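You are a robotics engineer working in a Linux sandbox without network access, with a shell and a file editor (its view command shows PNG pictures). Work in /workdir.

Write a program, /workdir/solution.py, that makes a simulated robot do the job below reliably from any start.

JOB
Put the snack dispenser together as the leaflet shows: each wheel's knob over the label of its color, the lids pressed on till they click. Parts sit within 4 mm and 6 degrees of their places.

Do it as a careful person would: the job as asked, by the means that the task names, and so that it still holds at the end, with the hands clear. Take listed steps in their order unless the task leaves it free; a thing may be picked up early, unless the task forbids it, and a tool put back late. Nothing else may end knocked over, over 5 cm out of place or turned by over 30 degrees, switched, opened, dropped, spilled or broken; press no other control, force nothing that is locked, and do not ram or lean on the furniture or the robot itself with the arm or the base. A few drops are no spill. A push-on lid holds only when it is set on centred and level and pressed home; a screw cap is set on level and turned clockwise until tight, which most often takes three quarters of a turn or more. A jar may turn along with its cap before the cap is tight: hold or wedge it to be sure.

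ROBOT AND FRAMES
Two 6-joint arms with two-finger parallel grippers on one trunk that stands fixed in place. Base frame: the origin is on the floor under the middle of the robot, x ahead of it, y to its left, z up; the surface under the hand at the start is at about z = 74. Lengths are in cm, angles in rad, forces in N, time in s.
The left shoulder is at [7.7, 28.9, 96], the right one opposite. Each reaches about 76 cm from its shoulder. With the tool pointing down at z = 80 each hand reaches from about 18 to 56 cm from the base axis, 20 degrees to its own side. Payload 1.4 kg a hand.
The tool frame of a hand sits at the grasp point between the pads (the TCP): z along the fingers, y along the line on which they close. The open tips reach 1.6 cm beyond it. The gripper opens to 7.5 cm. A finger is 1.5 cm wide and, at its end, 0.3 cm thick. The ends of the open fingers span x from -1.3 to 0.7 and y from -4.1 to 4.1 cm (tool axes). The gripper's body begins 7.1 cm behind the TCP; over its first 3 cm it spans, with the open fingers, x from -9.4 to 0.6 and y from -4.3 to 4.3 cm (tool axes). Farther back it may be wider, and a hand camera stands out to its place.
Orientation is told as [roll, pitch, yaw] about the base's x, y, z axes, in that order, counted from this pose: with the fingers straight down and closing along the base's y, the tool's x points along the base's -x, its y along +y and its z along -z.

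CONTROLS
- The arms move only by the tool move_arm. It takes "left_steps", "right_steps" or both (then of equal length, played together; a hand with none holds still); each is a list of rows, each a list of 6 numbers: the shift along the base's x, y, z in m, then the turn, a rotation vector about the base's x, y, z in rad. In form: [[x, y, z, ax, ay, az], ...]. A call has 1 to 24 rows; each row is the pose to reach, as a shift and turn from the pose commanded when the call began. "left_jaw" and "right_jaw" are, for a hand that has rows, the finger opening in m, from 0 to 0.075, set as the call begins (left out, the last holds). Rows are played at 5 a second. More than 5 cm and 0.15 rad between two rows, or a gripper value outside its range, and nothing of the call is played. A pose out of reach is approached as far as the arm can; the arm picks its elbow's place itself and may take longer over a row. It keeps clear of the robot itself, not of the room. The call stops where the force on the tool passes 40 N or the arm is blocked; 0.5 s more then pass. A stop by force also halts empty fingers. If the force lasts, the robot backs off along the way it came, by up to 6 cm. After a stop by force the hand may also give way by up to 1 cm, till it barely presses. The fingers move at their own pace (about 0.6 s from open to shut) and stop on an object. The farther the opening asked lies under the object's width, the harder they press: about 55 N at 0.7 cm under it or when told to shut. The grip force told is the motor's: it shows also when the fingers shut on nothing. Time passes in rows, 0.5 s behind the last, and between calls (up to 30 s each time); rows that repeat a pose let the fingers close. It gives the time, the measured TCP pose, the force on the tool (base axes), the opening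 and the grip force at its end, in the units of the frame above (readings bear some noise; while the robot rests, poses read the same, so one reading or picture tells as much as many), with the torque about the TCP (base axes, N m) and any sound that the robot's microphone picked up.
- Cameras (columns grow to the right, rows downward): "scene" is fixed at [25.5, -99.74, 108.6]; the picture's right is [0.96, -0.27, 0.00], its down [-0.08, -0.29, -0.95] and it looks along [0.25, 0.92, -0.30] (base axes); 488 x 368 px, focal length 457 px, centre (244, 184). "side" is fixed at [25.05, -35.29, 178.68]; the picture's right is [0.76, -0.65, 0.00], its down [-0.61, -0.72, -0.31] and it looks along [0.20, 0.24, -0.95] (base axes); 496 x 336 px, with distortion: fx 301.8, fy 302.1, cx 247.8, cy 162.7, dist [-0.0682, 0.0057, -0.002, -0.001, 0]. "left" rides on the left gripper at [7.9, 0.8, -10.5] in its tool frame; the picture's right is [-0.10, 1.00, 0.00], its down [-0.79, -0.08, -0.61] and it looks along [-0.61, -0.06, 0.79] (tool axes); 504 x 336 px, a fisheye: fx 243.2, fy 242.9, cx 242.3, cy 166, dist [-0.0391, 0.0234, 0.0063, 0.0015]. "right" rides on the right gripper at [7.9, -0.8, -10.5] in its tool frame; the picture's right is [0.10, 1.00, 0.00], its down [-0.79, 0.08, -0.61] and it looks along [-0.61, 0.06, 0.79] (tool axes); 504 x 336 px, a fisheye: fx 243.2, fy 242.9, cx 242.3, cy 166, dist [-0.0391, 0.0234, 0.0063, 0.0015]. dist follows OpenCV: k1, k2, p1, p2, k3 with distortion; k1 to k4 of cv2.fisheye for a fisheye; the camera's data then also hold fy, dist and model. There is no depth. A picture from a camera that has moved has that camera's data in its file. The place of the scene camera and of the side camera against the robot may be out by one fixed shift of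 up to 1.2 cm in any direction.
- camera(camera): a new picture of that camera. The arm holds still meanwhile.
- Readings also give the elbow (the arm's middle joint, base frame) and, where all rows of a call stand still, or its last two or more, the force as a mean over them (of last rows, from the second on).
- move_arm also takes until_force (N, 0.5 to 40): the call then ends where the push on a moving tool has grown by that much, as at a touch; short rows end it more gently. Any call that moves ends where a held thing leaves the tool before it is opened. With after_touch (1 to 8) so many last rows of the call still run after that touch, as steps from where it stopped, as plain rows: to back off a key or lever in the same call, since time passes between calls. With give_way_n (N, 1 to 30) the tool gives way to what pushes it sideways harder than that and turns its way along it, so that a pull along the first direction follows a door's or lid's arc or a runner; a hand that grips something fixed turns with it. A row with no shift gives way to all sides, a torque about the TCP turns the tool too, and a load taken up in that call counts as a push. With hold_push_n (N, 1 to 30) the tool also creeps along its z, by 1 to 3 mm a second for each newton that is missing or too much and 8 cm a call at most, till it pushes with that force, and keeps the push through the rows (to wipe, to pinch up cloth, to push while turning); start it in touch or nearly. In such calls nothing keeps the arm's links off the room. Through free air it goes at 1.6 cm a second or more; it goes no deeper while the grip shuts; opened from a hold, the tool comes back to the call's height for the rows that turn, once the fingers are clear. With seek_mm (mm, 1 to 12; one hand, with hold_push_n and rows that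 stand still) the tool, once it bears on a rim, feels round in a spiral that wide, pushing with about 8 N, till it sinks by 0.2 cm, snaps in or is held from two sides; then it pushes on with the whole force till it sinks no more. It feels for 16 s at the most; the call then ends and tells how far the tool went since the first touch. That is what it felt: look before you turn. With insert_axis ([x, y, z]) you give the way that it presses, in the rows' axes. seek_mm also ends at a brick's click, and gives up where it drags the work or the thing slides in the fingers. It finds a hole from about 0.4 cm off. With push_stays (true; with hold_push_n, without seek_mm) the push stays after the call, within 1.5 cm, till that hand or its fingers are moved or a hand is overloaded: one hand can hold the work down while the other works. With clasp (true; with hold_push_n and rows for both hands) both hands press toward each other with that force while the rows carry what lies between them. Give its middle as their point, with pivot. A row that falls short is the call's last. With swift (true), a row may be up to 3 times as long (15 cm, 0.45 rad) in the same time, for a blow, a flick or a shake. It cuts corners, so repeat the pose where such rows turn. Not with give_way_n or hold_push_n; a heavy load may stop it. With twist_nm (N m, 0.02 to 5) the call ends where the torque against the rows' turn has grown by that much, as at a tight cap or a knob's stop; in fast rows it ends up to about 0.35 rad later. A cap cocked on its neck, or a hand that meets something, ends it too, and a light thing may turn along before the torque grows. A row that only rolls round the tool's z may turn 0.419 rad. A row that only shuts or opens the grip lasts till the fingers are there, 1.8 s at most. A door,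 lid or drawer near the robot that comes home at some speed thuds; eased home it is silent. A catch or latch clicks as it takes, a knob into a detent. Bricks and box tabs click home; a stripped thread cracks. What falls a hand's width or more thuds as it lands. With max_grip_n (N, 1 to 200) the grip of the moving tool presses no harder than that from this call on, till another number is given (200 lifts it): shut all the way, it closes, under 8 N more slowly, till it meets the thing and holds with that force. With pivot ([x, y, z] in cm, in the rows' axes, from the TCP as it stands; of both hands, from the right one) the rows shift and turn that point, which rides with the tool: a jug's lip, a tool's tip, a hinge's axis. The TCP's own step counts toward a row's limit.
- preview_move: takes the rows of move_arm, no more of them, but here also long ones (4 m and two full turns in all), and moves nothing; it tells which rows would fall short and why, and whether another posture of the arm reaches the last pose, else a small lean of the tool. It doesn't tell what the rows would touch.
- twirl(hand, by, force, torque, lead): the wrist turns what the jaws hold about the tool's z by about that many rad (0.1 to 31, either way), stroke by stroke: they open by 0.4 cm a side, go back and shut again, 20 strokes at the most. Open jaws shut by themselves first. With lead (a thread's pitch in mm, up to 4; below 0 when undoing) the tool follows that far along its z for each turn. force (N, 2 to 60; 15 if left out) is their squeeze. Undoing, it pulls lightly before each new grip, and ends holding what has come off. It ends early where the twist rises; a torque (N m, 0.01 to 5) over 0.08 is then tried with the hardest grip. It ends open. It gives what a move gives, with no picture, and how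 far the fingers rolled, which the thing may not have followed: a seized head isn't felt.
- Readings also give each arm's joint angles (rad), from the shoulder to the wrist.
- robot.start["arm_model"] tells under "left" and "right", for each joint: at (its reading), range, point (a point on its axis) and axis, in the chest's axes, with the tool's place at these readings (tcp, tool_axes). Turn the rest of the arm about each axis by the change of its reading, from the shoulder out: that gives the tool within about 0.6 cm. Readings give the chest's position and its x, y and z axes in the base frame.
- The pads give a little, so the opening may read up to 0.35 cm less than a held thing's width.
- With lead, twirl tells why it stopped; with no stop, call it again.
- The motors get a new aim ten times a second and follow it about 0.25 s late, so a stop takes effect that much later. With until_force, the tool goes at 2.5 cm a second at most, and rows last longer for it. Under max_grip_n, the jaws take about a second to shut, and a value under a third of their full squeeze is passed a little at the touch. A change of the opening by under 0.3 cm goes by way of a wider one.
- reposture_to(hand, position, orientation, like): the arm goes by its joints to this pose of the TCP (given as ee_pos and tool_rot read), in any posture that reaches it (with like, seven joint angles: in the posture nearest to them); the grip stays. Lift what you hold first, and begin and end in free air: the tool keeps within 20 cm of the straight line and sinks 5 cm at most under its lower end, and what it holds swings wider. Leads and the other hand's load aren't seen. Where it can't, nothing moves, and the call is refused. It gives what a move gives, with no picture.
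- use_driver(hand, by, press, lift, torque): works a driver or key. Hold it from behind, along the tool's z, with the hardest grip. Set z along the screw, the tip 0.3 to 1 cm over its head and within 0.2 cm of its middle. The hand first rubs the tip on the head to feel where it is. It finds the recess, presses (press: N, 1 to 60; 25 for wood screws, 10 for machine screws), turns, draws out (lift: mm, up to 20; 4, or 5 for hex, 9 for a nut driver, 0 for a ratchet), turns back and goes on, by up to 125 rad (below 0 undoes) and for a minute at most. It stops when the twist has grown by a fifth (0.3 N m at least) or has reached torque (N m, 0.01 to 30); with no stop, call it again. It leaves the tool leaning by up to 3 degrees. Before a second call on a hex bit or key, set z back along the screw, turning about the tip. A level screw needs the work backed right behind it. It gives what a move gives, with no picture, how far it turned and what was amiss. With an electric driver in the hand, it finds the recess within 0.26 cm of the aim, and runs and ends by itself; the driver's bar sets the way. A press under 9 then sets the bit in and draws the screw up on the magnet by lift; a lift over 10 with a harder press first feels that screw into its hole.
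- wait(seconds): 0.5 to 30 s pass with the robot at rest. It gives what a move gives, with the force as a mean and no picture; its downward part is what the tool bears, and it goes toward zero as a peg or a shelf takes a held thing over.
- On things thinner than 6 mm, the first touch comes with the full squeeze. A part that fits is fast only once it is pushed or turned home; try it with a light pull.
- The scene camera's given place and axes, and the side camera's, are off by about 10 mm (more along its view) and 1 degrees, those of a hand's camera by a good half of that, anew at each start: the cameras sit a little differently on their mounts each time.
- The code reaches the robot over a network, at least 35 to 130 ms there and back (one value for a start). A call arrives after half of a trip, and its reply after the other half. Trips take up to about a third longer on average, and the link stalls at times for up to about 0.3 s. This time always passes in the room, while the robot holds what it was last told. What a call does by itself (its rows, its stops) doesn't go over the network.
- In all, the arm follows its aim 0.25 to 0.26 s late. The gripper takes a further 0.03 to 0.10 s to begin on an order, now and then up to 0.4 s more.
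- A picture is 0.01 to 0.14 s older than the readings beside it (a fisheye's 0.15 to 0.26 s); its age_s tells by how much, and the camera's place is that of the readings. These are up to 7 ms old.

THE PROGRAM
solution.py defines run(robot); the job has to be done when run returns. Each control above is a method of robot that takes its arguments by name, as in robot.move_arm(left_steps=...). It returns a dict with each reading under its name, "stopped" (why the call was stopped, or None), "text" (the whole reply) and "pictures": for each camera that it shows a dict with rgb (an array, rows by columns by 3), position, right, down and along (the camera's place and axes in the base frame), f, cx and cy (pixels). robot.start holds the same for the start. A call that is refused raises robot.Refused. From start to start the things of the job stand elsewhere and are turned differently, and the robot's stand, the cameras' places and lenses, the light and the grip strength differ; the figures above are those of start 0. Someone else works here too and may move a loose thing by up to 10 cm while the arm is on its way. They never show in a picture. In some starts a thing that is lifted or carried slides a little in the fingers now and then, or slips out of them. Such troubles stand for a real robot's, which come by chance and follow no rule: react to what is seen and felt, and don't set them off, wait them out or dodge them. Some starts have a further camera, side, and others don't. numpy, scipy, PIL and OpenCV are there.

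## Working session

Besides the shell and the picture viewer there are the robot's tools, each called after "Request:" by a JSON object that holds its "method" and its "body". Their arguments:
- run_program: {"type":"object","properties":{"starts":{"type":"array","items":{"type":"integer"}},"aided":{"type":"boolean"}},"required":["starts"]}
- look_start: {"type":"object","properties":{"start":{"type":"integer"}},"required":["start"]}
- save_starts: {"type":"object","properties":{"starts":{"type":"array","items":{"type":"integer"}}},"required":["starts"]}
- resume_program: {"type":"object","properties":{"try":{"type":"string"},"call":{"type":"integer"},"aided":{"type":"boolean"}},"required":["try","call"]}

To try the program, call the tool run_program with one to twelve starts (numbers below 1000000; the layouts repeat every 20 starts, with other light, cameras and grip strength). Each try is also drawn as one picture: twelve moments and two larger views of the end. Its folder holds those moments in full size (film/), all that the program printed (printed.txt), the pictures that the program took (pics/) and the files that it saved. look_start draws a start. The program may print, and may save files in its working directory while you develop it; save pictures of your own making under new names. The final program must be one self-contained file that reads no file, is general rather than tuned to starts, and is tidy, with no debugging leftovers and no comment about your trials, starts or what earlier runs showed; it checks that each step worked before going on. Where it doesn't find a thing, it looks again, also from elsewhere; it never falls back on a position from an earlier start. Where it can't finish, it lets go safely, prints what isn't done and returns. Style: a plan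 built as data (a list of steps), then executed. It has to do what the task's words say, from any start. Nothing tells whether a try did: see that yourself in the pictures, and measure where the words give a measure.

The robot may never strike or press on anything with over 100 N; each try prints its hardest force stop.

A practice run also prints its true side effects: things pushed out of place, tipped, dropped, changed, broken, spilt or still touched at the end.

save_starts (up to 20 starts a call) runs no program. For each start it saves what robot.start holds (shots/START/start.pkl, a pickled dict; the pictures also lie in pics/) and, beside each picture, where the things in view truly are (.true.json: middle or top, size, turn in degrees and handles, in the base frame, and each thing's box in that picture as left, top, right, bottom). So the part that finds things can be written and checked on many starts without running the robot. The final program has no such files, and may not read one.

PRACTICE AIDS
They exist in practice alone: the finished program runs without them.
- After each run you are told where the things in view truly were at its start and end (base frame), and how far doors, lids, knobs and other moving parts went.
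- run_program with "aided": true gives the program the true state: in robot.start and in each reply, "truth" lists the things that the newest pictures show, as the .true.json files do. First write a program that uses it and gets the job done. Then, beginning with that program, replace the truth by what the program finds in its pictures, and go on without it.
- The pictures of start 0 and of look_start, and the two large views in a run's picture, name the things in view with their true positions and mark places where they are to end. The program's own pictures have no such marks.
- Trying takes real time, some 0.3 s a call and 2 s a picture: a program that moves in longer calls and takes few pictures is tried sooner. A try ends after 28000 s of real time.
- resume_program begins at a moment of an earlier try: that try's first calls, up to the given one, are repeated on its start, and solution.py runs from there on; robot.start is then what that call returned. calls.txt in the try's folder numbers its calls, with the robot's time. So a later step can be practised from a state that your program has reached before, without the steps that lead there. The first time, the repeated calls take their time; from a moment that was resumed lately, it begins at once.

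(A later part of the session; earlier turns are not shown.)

```bash
cd /workdir/dev; cat src/4_world.py
```

```text
# --------------------------------------------------------------- world model

def variances(shift, turn):
    """A twist's covariance from its deviations in cm and degrees."""
    return np.diag(np.r_[np.broadcast_to(shift, 3), np.broadcast_to(turn, 3) * DEG] ** 2)


class Node:
    """A frame whose pose T in its parent is estimated."""
    size = 6
    slope = np.eye(6)

    def __init__(self, parent, T):
        self.parent, self.T = parent, T

    def nudge(self, step):
        self.T = twist(self.T, step)


class Chain(Node):
    """An arm's joints, read with offsets and sagging under the arm's weight."""
    size = 9

    def __init__(self, parent, hand, reading):
        self.parent, self.hand, self.reading = parent, hand, reading
        self.errors = np.r_[np.zeros(6), 0.1 * DEG, 0.1 * DEG, 0.9 * DEG]

    def offsets(self, q, errors):
        sag = errors[..., 6:] * sag_torques(q)
        return errors[..., :6] + sag @ np.eye(6)[1:4]

    def bent(self, q, errors):
        return shifted(forward(self.hand, q + self.offsets(q, errors)), -shoulder(self.hand))

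    @property
    def T(self):
        return self.bent(inverse(self.hand, self.reading), self.errors)

    @property
    def slope(self):
        here = self.T
        near = self.bent(inverse(self.hand, self.reading), self.errors + 1e-5 * np.eye(9))
        return np.array([gap(T, here) for T in near]).T / 1e-5

    def nudge(self, step):
        self.errors = self.errors + step


class Thing(Node):
    """A part. Its parent is None on the table, the tool in a hand, or the foot once it is fitted."""

    def __init__(self, kind, T):
        super().__init__(None, T)
        self.kind, self.shape = kind, SHAPES[kind]
        self.side = self.home = self.grasp = None
        self.gone = False


Arm = namedtuple('Arm', 'base chain tool camera')
Trace = namedtuple('Trace', 'kind T')
Slip = namedtuple('Slip', 'spread sunk')
Match = namedtuple('Match', 'margin fit slip')


class World:
    SLACK = variances(0.07, 0.15)
    NUDGED = variances((0.25, 0.25, 0.01), (0.1, 0.1, 2.5))
    IN_HAND = variances((0.2, 0.05, 0.2), (1, 3, 1))
    SEATED = variances(0.06, 1)

    def __init__(self, start):
        self.nodes, self.things, self.arms, self.widths = [], [], {}, {}
        self.P = np.zeros((0, 0))
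        self.table, self.greys, self.traces = None, {}, []
        for hand in SIDE:
            reading = read_pose(start, hand)
            base = self.add(Node(None, pose(p=shoulder(hand))), variances(0.7, 1.0))
            chain = self.add(Chain(base, hand, reading), np.diag(np.r_[[2.3] * 6, 0.05, 0.07, 0.5] * DEG) ** 2)
            tool = self.add(Node(chain, np.eye(4)), self.SLACK)
            mount = inv(reading) @ camera_pose(start['pictures'][hand])
            self.arms[hand] = Arm(base, chain, tool, self.add(Node(tool, mount), variances(0.45, 0.4)))
            self.widths[hand] = start[hand + '_width']

    def add(self, node, spread):
        node.span = slice(len(self.P), len(self.P) + node.size)
        self.nodes.append(node)
        self.P = block_diag(self.P, spread)
        return node

    def put(self, kind, T, spread):
        self.things.append(self.add(Thing(kind, T), spread))
        return self.things[-1]

    def forget(self, thing):
        """Drops a thing, and what is fitted to it, from the model. A trace of each stays till the search is over."""
        for other in [other for other in self.things if thing in (other, other.parent)]:
            self.traces.append(Trace(other.kind, self.where(other)))
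            self.things.remove(other)

    def last_seen(self):
        """The spots of the table over which the missing kinds were last known to be."""
        spots = {trace.kind: np.r_[trace.T[:2, 3], TABLE] for trace in self.traces}
        return [spots[kind] for kind in self.missing() if kind in spots][:2]

    def bodies(self, *but):
        return [(thing.shape.boxes, self.where(thing)) for thing in self.things if thing not in but]

    def all(self, kind):
        return [thing for thing in self.things if thing.kind == kind]

    def missing(self):
        return [kind for kind, count in PARTS.items() if len(self.all(kind)) < count and kind not in FIXTURES]

    def inland(self, points):
        """How far points lie inside the table's outline."""
        return -(points[..., :2] @ self.table[:, :2].T + self.table[:, 2]).max(-1)

    def loosen(self, node, spread):
        self.P[node.span, node.span] += spread

    def may_turn(self, node, point, degrees):
        """Allows for a turn about the upright through a point."""
        step = both_ways(self.where(node.parent)).T @ lever(self.where(node)[:3, 3] - point)[:, 5] * degrees * DEG
        self.loosen(node, np.outer(step, step))

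    def reset(self, node, parent, T, spread):
        """Gives the node a pose that owes nothing to earlier pictures."""
        node.parent, node.T = parent, T
        self.P[node.span] = self.P[:, node.span] = 0
        self.loosen(node, spread)

    def locate(self, node):
        """The node's pose in the room, and its twist per change of the state."""
        if node is None:
            return np.eye(4), np.zeros((6, len(self.P)))
        above, J = self.locate(node.parent)
        T = above @ node.T
        J = lever(T[:3, 3] - above[:3, 3]) @ J
        J[:, node.span] += both_ways(above) @ node.slope
        return T, J

    def where(self, node):
        return np.eye(4) if node is None else self.where(node.parent) @ node.T

    def between(self, node, other):
        """The node's pose, and the slope of its twist against the other node."""
        (T, J), (base, K) = self.locate(node), self.locate(other)
        return T, J - lever(T[:3, 3] - base[:3, 3]) @ K

    def hand_over(self, node, parent):
        """Changes the node's parent and keeps what is known of its pose."""
        T, J = self.between(node, parent)
        above = self.where(parent)
        change = np.eye(len(self.P))
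        change[node.span] = both_ways(above).T @ J
        self.P = change @ self.P @ change.T
        node.parent, node.T = parent, inv(above) @ T

    def update(self, A, info, pull):
        """Takes in evidence about the twist A @ state."""
        gain = self.P @ A.T @ np.linalg.inv(np.eye(len(A)) + info @ A @ self.P @ A.T)
        step = gain @ pull
        self.P = self.P - gain @ info @ A @ self.P
        self.P = (self.P + self.P.T) / 2
        for node in self.nodes:
            node.nudge(step[node.span])

    def read(self, reply):
        """Takes new readings. The farther an arm went, the less its slack is the same."""
        for hand, arm in self.arms.items():
            reading = read_pose(reply, hand)
            moved = gap(reading, arm.chain.reading)
            same = np.exp(-norm(moved[:3]) / 12 - norm(moved[3:]) / 0.6 - 0.01)
            arm.chain.reading, self.widths[hand] = reading, reply[hand + '_width']
            arm.tool.T = twist(np.eye(4), same * gap(arm.tool.T, np.eye(4)))
            self.P[arm.tool.span] *= same
            self.P[:, arm.tool.span] *= same
            self.loosen(arm.tool, (1 - same ** 2) * self.SLACK)

    def tool(self, hand):
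        return self.where(self.arms[hand].tool)

    def tool_at(self, hand, q):
        """Where the tool truly is when the joints read q."""
        arm = self.arms[hand]
        return arm.base.T @ arm.chain.bent(q, arm.chain.errors) @ arm.tool.T

    def joints(self, hand, T):
        """What the joints read when the tool truly is at T."""
        arm = self.arms[hand]
        q = true = inverse(hand, shifted(inv(arm.base.T) @ T @ inv(arm.tool.T), shoulder(hand)))
        for _ in range(3):
            q = true - arm.chain.offsets(q, arm.chain.errors)
        return np.where(true[..., 2:3] > 0.1 - KINK, q, JOINT_LOW)

    def held(self, hand):
        return next((thing for thing in self.things if thing.parent is self.arms[hand].tool), None)

    def hands(self):
        return [(hand_solid(round(self.widths[hand], 1)), self.tool(hand)) for hand in SIDE]

    def hiders(self, but=None):
        return self.hands() + [(thing.shape, self.where(thing)) for thing in self.things if thing is not but]

    def see_fingers(self, hand, view):
        arm = self.arms[hand]
        if self.widths[hand] > 1.8 and not self.held(hand):
            view.T = self.where(arm.camera)
            T, A = self.between(arm.tool, arm.camera)
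            fit = view.fit(finger_outline(round(self.widths[hand], 2)), T, A @ self.P @ A.T, [])
            if fit and fit.support > 0.55:
                self.update(A, fit.info, fit.pull)

    def slips(self, thing, doubted):
        """How a thing may have moved unseen: a little and, if it is doubted or held, a lot."""
        spread = self.IN_HAND if thing.grasp else self.SEATED if thing.parent else self.NUDGED
        slides = [Slip(0.3 * spread, sunk) for sunk in (0.8, 1.6, 2.4) if thing.grasp]
        return [Slip(0.3 * spread, 0)] + [Slip(10 * spread, 0)] * (doubted or bool(slides)) + slides

    def see(self, hand, view, thing, slips):
        """Fits one thing and updates the state. The first slip holds unless it fails or another fits much better."""
        camera = self.arms[hand].camera
        view.T = self.where(camera)
        T, A = self.between(thing, camera)
        known, axes, hiders = A @ self.P @ A.T, A[:, thing.span], self.hiders(thing)

        def attempt(slip):
            fit = view.fit(thing.shape, shifted(T, -slip.sunk * UP), known + axes @ slip.spread @ axes.T, hiders)
            return Match(margin(thing, fit), fit, slip) if fit and fit.count >= 10 else Match(-np.inf, None, slip)

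        best = attempt(slips[0])
        if best.fit and best.margin <= 0.2 * bool(thing.grasp):
            needed = best.margin + 0.9 / np.sqrt(best.fit.count) if best.margin > 0 else 0
            better = [other for other in map(attempt, slips[1:]) if other.margin > needed]
            best = max(better, key=attrgetter('margin'), default=best)
        fit, (spread, sunk) = best.fit, best.slip
        if best.margin > 0:
            if sunk:
                thing.T = inv(self.where(thing.parent)) @ shifted(T, -sunk * UP)
            if sunk or likelihood(known + axes @ spread @ axes.T, fit) > likelihood(known, fit) + 3:
                self.loosen(thing, spread)
            self.update(A, fit.info, fit.pull)
        return fit


def both_ways(T):
    return np.kron(np.eye(2), T[:3, :3])


def likelihood(spread, fit):
    M = np.eye(6) + fit.info @ spread
    return 0.5 * fit.pull @ spread @ np.linalg.solve(M, fit.pull) - 0.5 * np.linalg.slogdet(M)[1]


def margin(thing, fit):
    """By how much more of a thing's edges were found than chance would give. Long straight edges match easily."""
    return fit.support - (0.47 if thing.kind in ('foot', 'bridge', 'block') else 0.36) - 0.9 / np.sqrt(fit.count)
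```

```bash
cd /workdir/runs; grep -n -E "SLID|LIFTED|TROUBLE" 038_start321/log.txt | cut -c1-170; echo; awk '/SLID canister/{f=1} f' 038_start321/log.txt | cut -c1-220 | head -120
```

```text
61:SLID bridge by 0.2 w5.54
66:  LIFTED bridge est-true [ 4. -4. -0.]
120:  LIFTED orange est-true [ 7. -5.  0.]
180:SLID leg by 1.8 w1.85
185:  LIFTED leg est-true [ 4. -3. 29.]
255:SLID leg by 1.1 w1.87
264:  LIFTED leg est-true [ 1. -5. -1.]
313:  LIFTED bridge est-true [ 6. -5. -1.]
358:SLID chute by 1.4 w5.51
367:  LIFTED chute est-true [ 7. -6.  0.]
413:SLID chute by 1.5 w5.51
422:  LIFTED chute est-true [ 6. -6. -0.]
472:  LIFTED orange est-true [ 9. -6.  1.]
529:  LIFTED green est-true [ 7. -8. -0.]
554:  LIFTED green est-true [ 6. -5. -0.]
610:  LIFTED canister est-true [ 6. -6.  1.]
664:  LIFTED canister est-true [ 5. -9.  2.]
689:SLID canister by 0.8 w5.76
698:  LIFTED canister est-true [ 3. -4. -0.]
736:TROUBLE the canister is not seen to sit in its place ['execute', 'fit_all', 'fit', 'g', 'insert'] #683
790:SLID lid by 0.3 w2.0
795:  LIFTED lid est-true [ 1. -3.  0.]
831:  LIFTED lid est-true [ 1. -5.  2.]

SLID canister by 0.8 w5.76
  LIFT 2.7
   t896 #643 l n5   at[ 48.29 -20.83  85.93] off[-1.3  2.4 -5.7] F[ 2. -3. -4.] w5.76 
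    ALT canister own n299 0.13 0.11 0.12 0.01 -0.01 z-0.7/-0.7/-0.7/-1.6/-2.3
  LOOK 150 l lift2 blo50/46! lid47/85 can54/299[ 6.5 -1.2  2.7  0.4 -0.1 -0.1] 
  LIFT 1.2
   t899 #646 l n3   at[ 48.26 -20.85  86.98] off[-1.3  2.1 -6.4] F[ 3. -4. -4.] w5.76 
    ALT canister own n296 0.12 0.12 -0.03 -0.04 -0.07 z-0.0/-0.0/-0.8/-1.6/-2.4
  LOOK 151 l lift2 blo22/38! lid46/87 can53/296 
  LIFTED canister est-true [ 3. -4. -0.]
INSERT canister left -1 [1005s #648]
   t917 #651 l n51   at[ 36.21   8.47 103.73] off[0.4 0.5 2.8] F[ 3. -0.  0.] w5.76 rel[ 0.7 -0.9 33.7 -0.7 -0.   0.3] 
   t922 #652 r n18 jaw3.0  at[ 49.65 -14.83 102.58] off[-0.4 -1.3 -1.3] F[-6.  1. -3.] w2.95 
    ALT canister own n282 0.07 0.16 0.07 -0.05 0.05 z-0.2/-0.3/-0.9/-1.7/-2.1
  LOOK 152 l observe blo25/10! lid50/23! can55/208[ 0.2 -0.2 -0.   0.  -1.3  1.7] chu67/55 can57/277[ 4.5 -1.1 -2.9  1.6  3.2  0.5] 
    REL l -76 [-4.1 -0.8 30.1 -0.7  3.3 -1.4] est-true [-1.1 -1.4  1.3]
    ALT canister far n139 0.05 0.05 0.00 -0.01 0.02 z-0.1/-0.8/-0.9/-1.8/-2.7
  LOOK 153 r observe foo84/21 bri73/11! can61/208 chu64/33 chu71/82 gre65/21 can49/139 
    REL r 110 [-4.1 -1.3 29.8 -0.8  3.2 -1.3] est-true [-1.1 -1.9  0.9]
   t926 #657 l n5   at[ 37.02  10.1  102.69] off[ 1.6 -0.8  4.1] F[-0. -0.  2.] w5.76 rel[ 5.  -1.4 27.1 -8.8 -9.5  0.5] 
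    ALT canister own n276 0.15 0.15 -0.01 -0.01 -0.11 z-0.0/-0.0/-0.8/-1.7/-2.1
  LOOK 154 l observe can56/158 can56/276 
    REL l -76 [ 4.9 -2.4 27.2 -9.  -9.3  0.5] est-true [-1.3 -1.4  1.1]
    ALT canister far n137 0.07 0.04 0.00 0.11 0.05 z-0.0/0.4/-0.8/-1.7/-2.4
  LOOK 155 r observe foo73/21 bri73/11! can60/209 chu58/33 chu69/81 gre65/21 can51/137 
    REL r 110 [ 5.  -2.7 27.1 -9.  -9.2  0.5] est-true [-1.1 -1.6  1. ]
   t930 #662 l n1   at[ 36.82  10.15 102.64] off[ 0.5 -1.3  3.9] F[-4. -1. -2.] w5.76 rel[ 3.1 -4.1 26.4 -9.2 -9.  -0.1] 
   t930 #663 l n1   at[ 36.92  10.2  102.69] off[ 0.9 -1.4  4.6] F[-0. -1. -1.] w5.76 rel[ 3.1 -2.9 26.9 -9.2 -9.1  0. ] 
   t932 #665 l n1   at[ 36.95  10.3  102.53] off[ 1.2 -0.9  3.7] F[ 1. -1.  1.] w5.76 rel[ 2.  -1.9 25.2 -9.  -9.   0. ] 
   t933 #666 l n2   at[ 36.86  10.3  101.95] off[ 0.4 -0.7  3.3] F[ 1. -0.  1.] w5.76 rel[ 1.5 -3.3 19.4 -9.3 -8.8 -0.1] 
   t934 #667 l n2   at[ 36.9   10.25 101.46] off[ 0.4 -0.9  3.6] F[2. 1. 1.] w5.76 rel[ 2.2 -2.9 14.5 -9.2 -8.9 -0.1] 
   t936 #668 l n3   at[ 37.17  10.9  101.42] off[-0.5 -2.1  3.9] F[ 3. -0. -1.] w5.76 rel[-2.6  1.8 14.3 -9.1 -9.2 -0.4] 
   t936 #669 l n2   at[ 37.01  10.49 101.5 ] off[-0.3 -2.   5.9] F[ 1. -0. -2.] w5.76 rel[-1.5  3.9 13.5 -6.9 -7.6  2.3] 
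   t938 #670 l n2   at[ 36.9   10.23 101.26] off[ 0.3 -1.7  5.5] F[-4.  0. -1.] w5.76 rel[-3.7  2.9  9.5 -4.9 -5.3 -2.5] 
   t939 #671 l n3   at[ 36.46   9.53 101.05] off[-1.9 -2.7  5.1] R2 F[ 5. -2.  0.] w5.76 rel[-1.5  2.3  6.2 -2.6 -3.4  1.8] 
   t940 #672 l n2   at[ 36.54   9.57 100.96] off[-0.4 -1.2  4.7] F[-2. -2. -2.] w5.76 rel[-5.3  2.7  4.2 -1.9 -1.2 -2.2] 
   t941 #673 l n3   at[ 36.21   8.83 100.85] off[-1.5 -2.4  5.1] F[ 5. -2. -1.] w5.76 rel[-1.9  1.   2.5  0.   0.2 -0.4] 
   t942 #674 l n2   at[ 36.21   8.76 100.75] off[-1.2 -2.3  7.3] F[-1.  0.  3.] w5.76 rel[-0.9  0.7  1.7 -0.  -0.  -0.4] 
   t943 #675 l n2   at[ 36.12   8.53 100.65] off[-1.2 -3.7 10.9] R2 F[0. 1. 7.] w5.76 rel[ 2.7 -0.9  1.  -0.  -1.  -0.3] 
    ALT canister own n271 0.17 0.17 0.17 0.06 0.01 z-0.1/-0.1/-0.1/-1.6/-1.9
  LOOK 156 l insert can58/271[ 1.   0.  -1.4  0.   0.8 -0. ] 
    REL l -75 [ 1.2 -0.8  0.4 -0.  -0.2 -0.2] est-true [ 1.2 -1.1 -1.3]
   t946 #678 l n4 jaw7.5  at[ 36.39   8.68 100.36] off[ 1.3 -2.1  8. ] F[1. 0. 2.] w7.45 
   t948 #679 l n8   at[ 34.9   12.66 102.74] off[ 2.1 -1.8  5.5] F[-0. -1. -2.] w7.45 
  LOOK 157 l insert lid66/22 can64/208[-0.5 -0.2  0.5  0.4  1.  -0.4] can55/166[-0.6  0.4  0.4 -0.4  0.9  0.2] chu79/29 chu69/47 
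  LOOK 158 r insert foo72/21 bri69/11! can50/107[ 1.6 -8.  -1.4  5.  -1.7  7.4] can60/204 chu42/33! chu70/82 gre65/21 
FORGET can(36,6,-64 s-1) by insert [1096s #683]
TROUBLE the canister is not seen to sit in its place ['execute', 'fit_all', 'fit', 'g', 'insert'] #683
   t956 #684 r n21 jaw3.0  at[ 27.03 -47.96  99.99] off[ 0.2 -0.2 -0.3] F[ 4. -1.  3.] w2.95 
   t960 #685 l n6   at[ 37.42  17.19 101.87] off[-1.2 -0.4  1.3] F[-4. -0. -3.] w7.45 
   t967 #687 l n29 jaw3.0  at[ 26.93  48.05 100.28] off[-0.5 -0.3  0.8] F[-2. -2. -1.] w2.99 
   t972 #690 l n16 jaw3.0  at[ 33.92  13.93 107.01] off[-0.7 -0.8  0. ] F[-3.  1. -3.] w2.99 
   t976 #693 l n11 jaw3.0  at[ 46.79  16.11 100.04] off[-2.1  1.1  0.4] F[-1.  0.  1.] w2.99 
   t979 #696 l n9 jaw3.0  at[46.8  35.99 99.81] off[-2.  -0.1 -1.9] F[5. 1. 2.] w2.99 
   t983 #699 l n10 jaw3.0  at[34.08 42.1  97.98] off[ 0.8  1.  -0.2] F[4. 1. 0.] w2.99 
   t984 #700 l n1   at[34.04 42.03 97.92] off[ 0.4  0.3 -0.8] F[3. 2. 1.] w2.99 
   t988 #702 l n15 jaw3.0  at[29.92 30.04 96.94] off[-0.8  0.3 -0.5] F[4. 0. 2.] w2.99 
   t993 #705 l n19 jaw3.0  at[45.57 19.93 95.49] off[-2.8  1.2  0.1] F[-5.  1. -1.] w2.99 
   t996 #708 l n6 jaw3.0  at[45.73 19.97 95.56] off[-1.2  1.6  0.7] F[-0. -0.  1.] w2.99 
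   t1002 #711 l n21 jaw3.0  at[ 26.87  47.99 100.03] off[-1.3 -0.1  0.3] F[3. 2. 2.] w2.99 
   t1008 #714 r n19 jaw3.0  at[ 33.99 -14.05 106.93] off[-0.1 -0.5 -0.7] F[-3. -2. -3.] w2.95 
   t1012 #717 r n11 jaw3.0  at[ 46.9  -16.09  99.96] off[-1.  -0.9 -0.4] F[-1.  0. -0.] w2.95 
   t1015 #720 r n9 jaw3.0  at[ 46.98 -35.94  99.79] off[-0.2  0.6 -2. ] F[ 6. -1.  2.] w2.95 
   t1020 #723 r n11 jaw3.0  at[ 33.99 -42.14  97.91] off[-0.1 -1.4 -0.9] F[ 3. -1.  1.] w2.95 
   t1024 #726 r n15 jaw3.0  at[ 29.91 -30.08  96.9 ] off[-0.9 -0.8 -1. ] F[3. 0. 2.] w2.95 
   t1030 #729 r n19 jaw3.0  at[ 49.77 -17.68  93.89] off[-0.7 -1.8  0.1] F[-6. -1. -0.] w2.95 
   t1033 #732 r n6 jaw3.0  at[ 49.73 -17.57  93.86] off[-1.1 -0.7 -0.2] F[-2. -0.  0.] w2.95 
   t1039 #735 r n21 jaw3.0  at[ 27.03 -48.    99.92] off[ 0.3  0.  -0.8] F[ 1. -2.  0.] w2.95 
SHOTS 16 [[36.0, 6.0, 74.0]] [1154s]
   VERDICT can(37,7,-69) 0.15 69/257 67/216 68/158 46/73! 76/69 69/36 62/36 61/33 63/31 57/17! 55/14!
  FIND canister 0.09 YES 2 0s ['0.15can(37,7,-71)', '0.15can(37,6,-71)']
   VERDICT foo(38,2,-70) 0.09 66/192 65/186 65/186 64/181 75/154 73/158 74/148 64/139 79/124 64/124 81/34 61/31! 64/20! 71/18 87/15
   VERDICT blo(43,-38,93) -0.23 24/84! 19/76!
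FORGET blo(43,-38,93) by check [1155s #735]
   VERDICT leg(42,-8,124 s1) 0.15 78/26 77/26 76/17 70/15
   VERDICT leg(35,12,125 s-1) 0.09 66/21 72/21 71/18 67/12
   VERDICT bri(38,2,109 s0) 0.15 77/97 77/91 74/85 75/84 80/81 77/70 74/53 78/46 78/41 80/41 74/21 73/18
   VERDICT chu(37,7,110 s-1) 0.13 67/110 69/102 57/82 56/70 71/51 74/48 78/23 57/23 63/24 74/11
   VERDICT chu(40,-2,109 s1) 0.13 70/96 70/90 68/79 43/71! 56/63 75/66 71/65 72/65 62/57 70/53 72/53 68/30
   VERDICT ora(36,6,-71 s-1) 0.10 68/31 77/26 57/24 64/21
   VERDICT can(40,-2,-71 s1) 0.19 68/198 67/183 72/178 60/124 61/86 49/71 65/61 77/49 76/49 58/31 57/29
   VERDICT lid(53,-36,145) 0.21 81/81 74/69 64/68 75/56 67/55 67/36 44/36! 56/30 81/12
   VERDICT lid(33,-41,-110) 0.26 81/87 77/83 82/82 77/37
   VERDICT blo(44,-37,104) 0.21 82/82 83/73 85/70 86/64 84/37 86/33 71/21 73/21 84/22
  FIND block 0.09 YES 1 0s ['0.21blo(44,-37,104)']
SURVEY pics 159-174 foo(38,2,-71)[ 5 -5  0] lea(85,-15,-91) leg(42,-8,124 s1)[ 4 -5  1] bri(38,2,109 s0)[ 4 -5  0] chu(37,7,110 s-1)[ 4 -5  0] chu(40,-2,109 s1)[ 4 -5  0] ora(36,6,-71 s-1)[ 5 -4  0] gre(39,-3,-71 s1)[ 4 
TABLE [29, 29, 29] [-74.  47.]
GRIP lid(33,-41,-110) right z[-0.56  0.32 -0.77] p[ 0.38 -0.22  2.93] w2.1 [1157s #735]
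   t1045 #736 r n12 jaw3.7  at[ 30.62 -43.29  81.21] off[-1.7 -0.6 -0.1] F[0. 2. 2.] w3.65 
  LOOK 175 r close_in foo68/109 bri81/20 blo80/92 lid55/21! lid68/135 chu62/17 leg60/11! 
   t1048 #739 r n5  [20] at[ 31.97 -42.34  78.81] off[-1.3 -1.2 -0.3] F[-0. -1.  2.] w3.65 
  LOOK 176 r close_in foo67/105 bri82/18 blo80/86 lid59/14! lid57/138[ 1.2  1.5 -0.   0.  -0.   0. ] chu70/14 leg51/13! 
   t1050 #742 r n4  [20] at[ 32.96 -41.34  77.  ] off[-1.  -0.7  0.1] F[-2. -1.  1.] w3.65 
   t1051 #743 r n1   at[ 32.95 -41.33  76.94] off[-1.1 -0.6 -0.5] F[-1.  0.  1.] w3.65 
  LOOK 177 r close_in foo68/103 blo73/77 lid52/124 chu68/12 leg73/13 
   t1053 #745 r n1   at[ 32.98 -41.4   76.88] off[-0.6 -0.5 -1. ] F[ 0. -0.  1.] w3.65 
   t1054 #746 r n1   at[ 32.95 -41.4   76.9 ] off[-0.5 -0.4 -1.2] F[-1.  0. -3.] w3.65 
   t1055 #747 r n4 jaw0.0  at[ 32.94 -41.41  76.92] off[-0.6 -0.6 -1. ] F[-0.  0. -1.] w2.0 
   t1057 #748 r n4 jaw2.7  at[ 32.94 -41.42  76.91] off[-0.6 -0.7 -1.1] F[-0.  0.  0.] w2.7 
   t1058 #749 r n1   at[ 32.93 -41.43  77.19] off[-0.7 -0.8 -1.6] F[ 0. -0. -5.] w2.7 
   t1060 #750 r n4 jaw0.0  at[ 32.94 -41.44  77.23] off[-0.6 -0.9 -1.2] F[-0. -1. -1.] w2.0 
SLID lid by 0.3 w2.0
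  LIFT 3.2
   t1061 #751 r n6   at[ 32.87 -41.34  80.35] off[-1.5 -0.2 -2.2] F[ 0. -1. -3.] w2.0 
    ALT lid own n122 0.10 0.10 0.10 -0.07 -0.11 z-0.2/-0.2/-0.3/-1.1/-2.1
  LOOK 178 r lift2 foo67/126 bri82/31 blo82/59 lid62/29 chu66/21 chu71/23 leg64/15 leg61/12! lid54/122[2.8 0.8 0.4 0.6 0.9 0.4] 
  LIFTED lid est-true [ 1. -3.  0.]
INSERT lid right -1 [1173s #753]
   t1073 #755 r n43   at[ 36.7    6.14 107.  ] off[-2.1 -1.6 -0.9] F[-2. -1.  0.] w2.0 rel[-0.  -2.6 24.9 -0.3 -0.2 -0.2] 
    ALT lid own n121 0.16 0.17 -0.10 -0.16 -0.09 z0.0/-0.0/-0.6/-1.6/-2.5
  LOOK 179 r observe can61/89 can50/189[-0.7  0.3 -0.2  0.7  0.3 -1.1] chu19/18! lid60/121 
    REL r 86 [-0.8 -1.7 26.  -0.4 -0.2  0.9] est-true [-1.8  0.2  2.3]
   t1076 #758 r n3   at[ 36.91   6.25 105.79] off[-1.4 -0.9 -2.3] F[5. 3. 2.] w2.0 rel[-0.2  1.  12.9  0.1 -0.2  0.3] 
    ALT lid own n122 0.14 0.14 -0.10 -0.12 -0.21 z0.0/0.0/-0.9/-1.6/-2.3
  LOOK 180 r observe can61/119 can52/182 chu32/32! lid58/122 
    REL r 85 [-0.2  1.1 12.5 -0.  -0.1  0.6] est-true [-0.9  0.6  2.7]
   t1078 #761 r n1   at[ 36.86   6.18 105.72] off[-1.3 -1.4 -2.9] F[4. 3. 2.] w2.0 rel[ 0.4  0.2 12.4 -0.1 -0.1  0.4] 
   t1079 #762 r n1   at[ 36.83   6.23 105.57] off[-1.4 -1.  -2.6] F[4. 3. 1.] w2.0 rel[-0.3  0.  10.9 -0.2  0.1  0. ] 
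   t1080 #763 r n1   at[ 36.85   6.2  105.32] off[-1.2 -1.1 -2.5] F[1. 0. 0.] w2.0 rel[ 0.   0.1  8.3 -0.2  0.1  0. ] 
   t1081 #764 r n2   at[ 36.83   6.25 104.85] off[-1.3 -0.6 -1.8] F[2. 2. 1.] w2.0 rel[-0.4  0.3  3.6  0.2 -0.  -0.3] 
```

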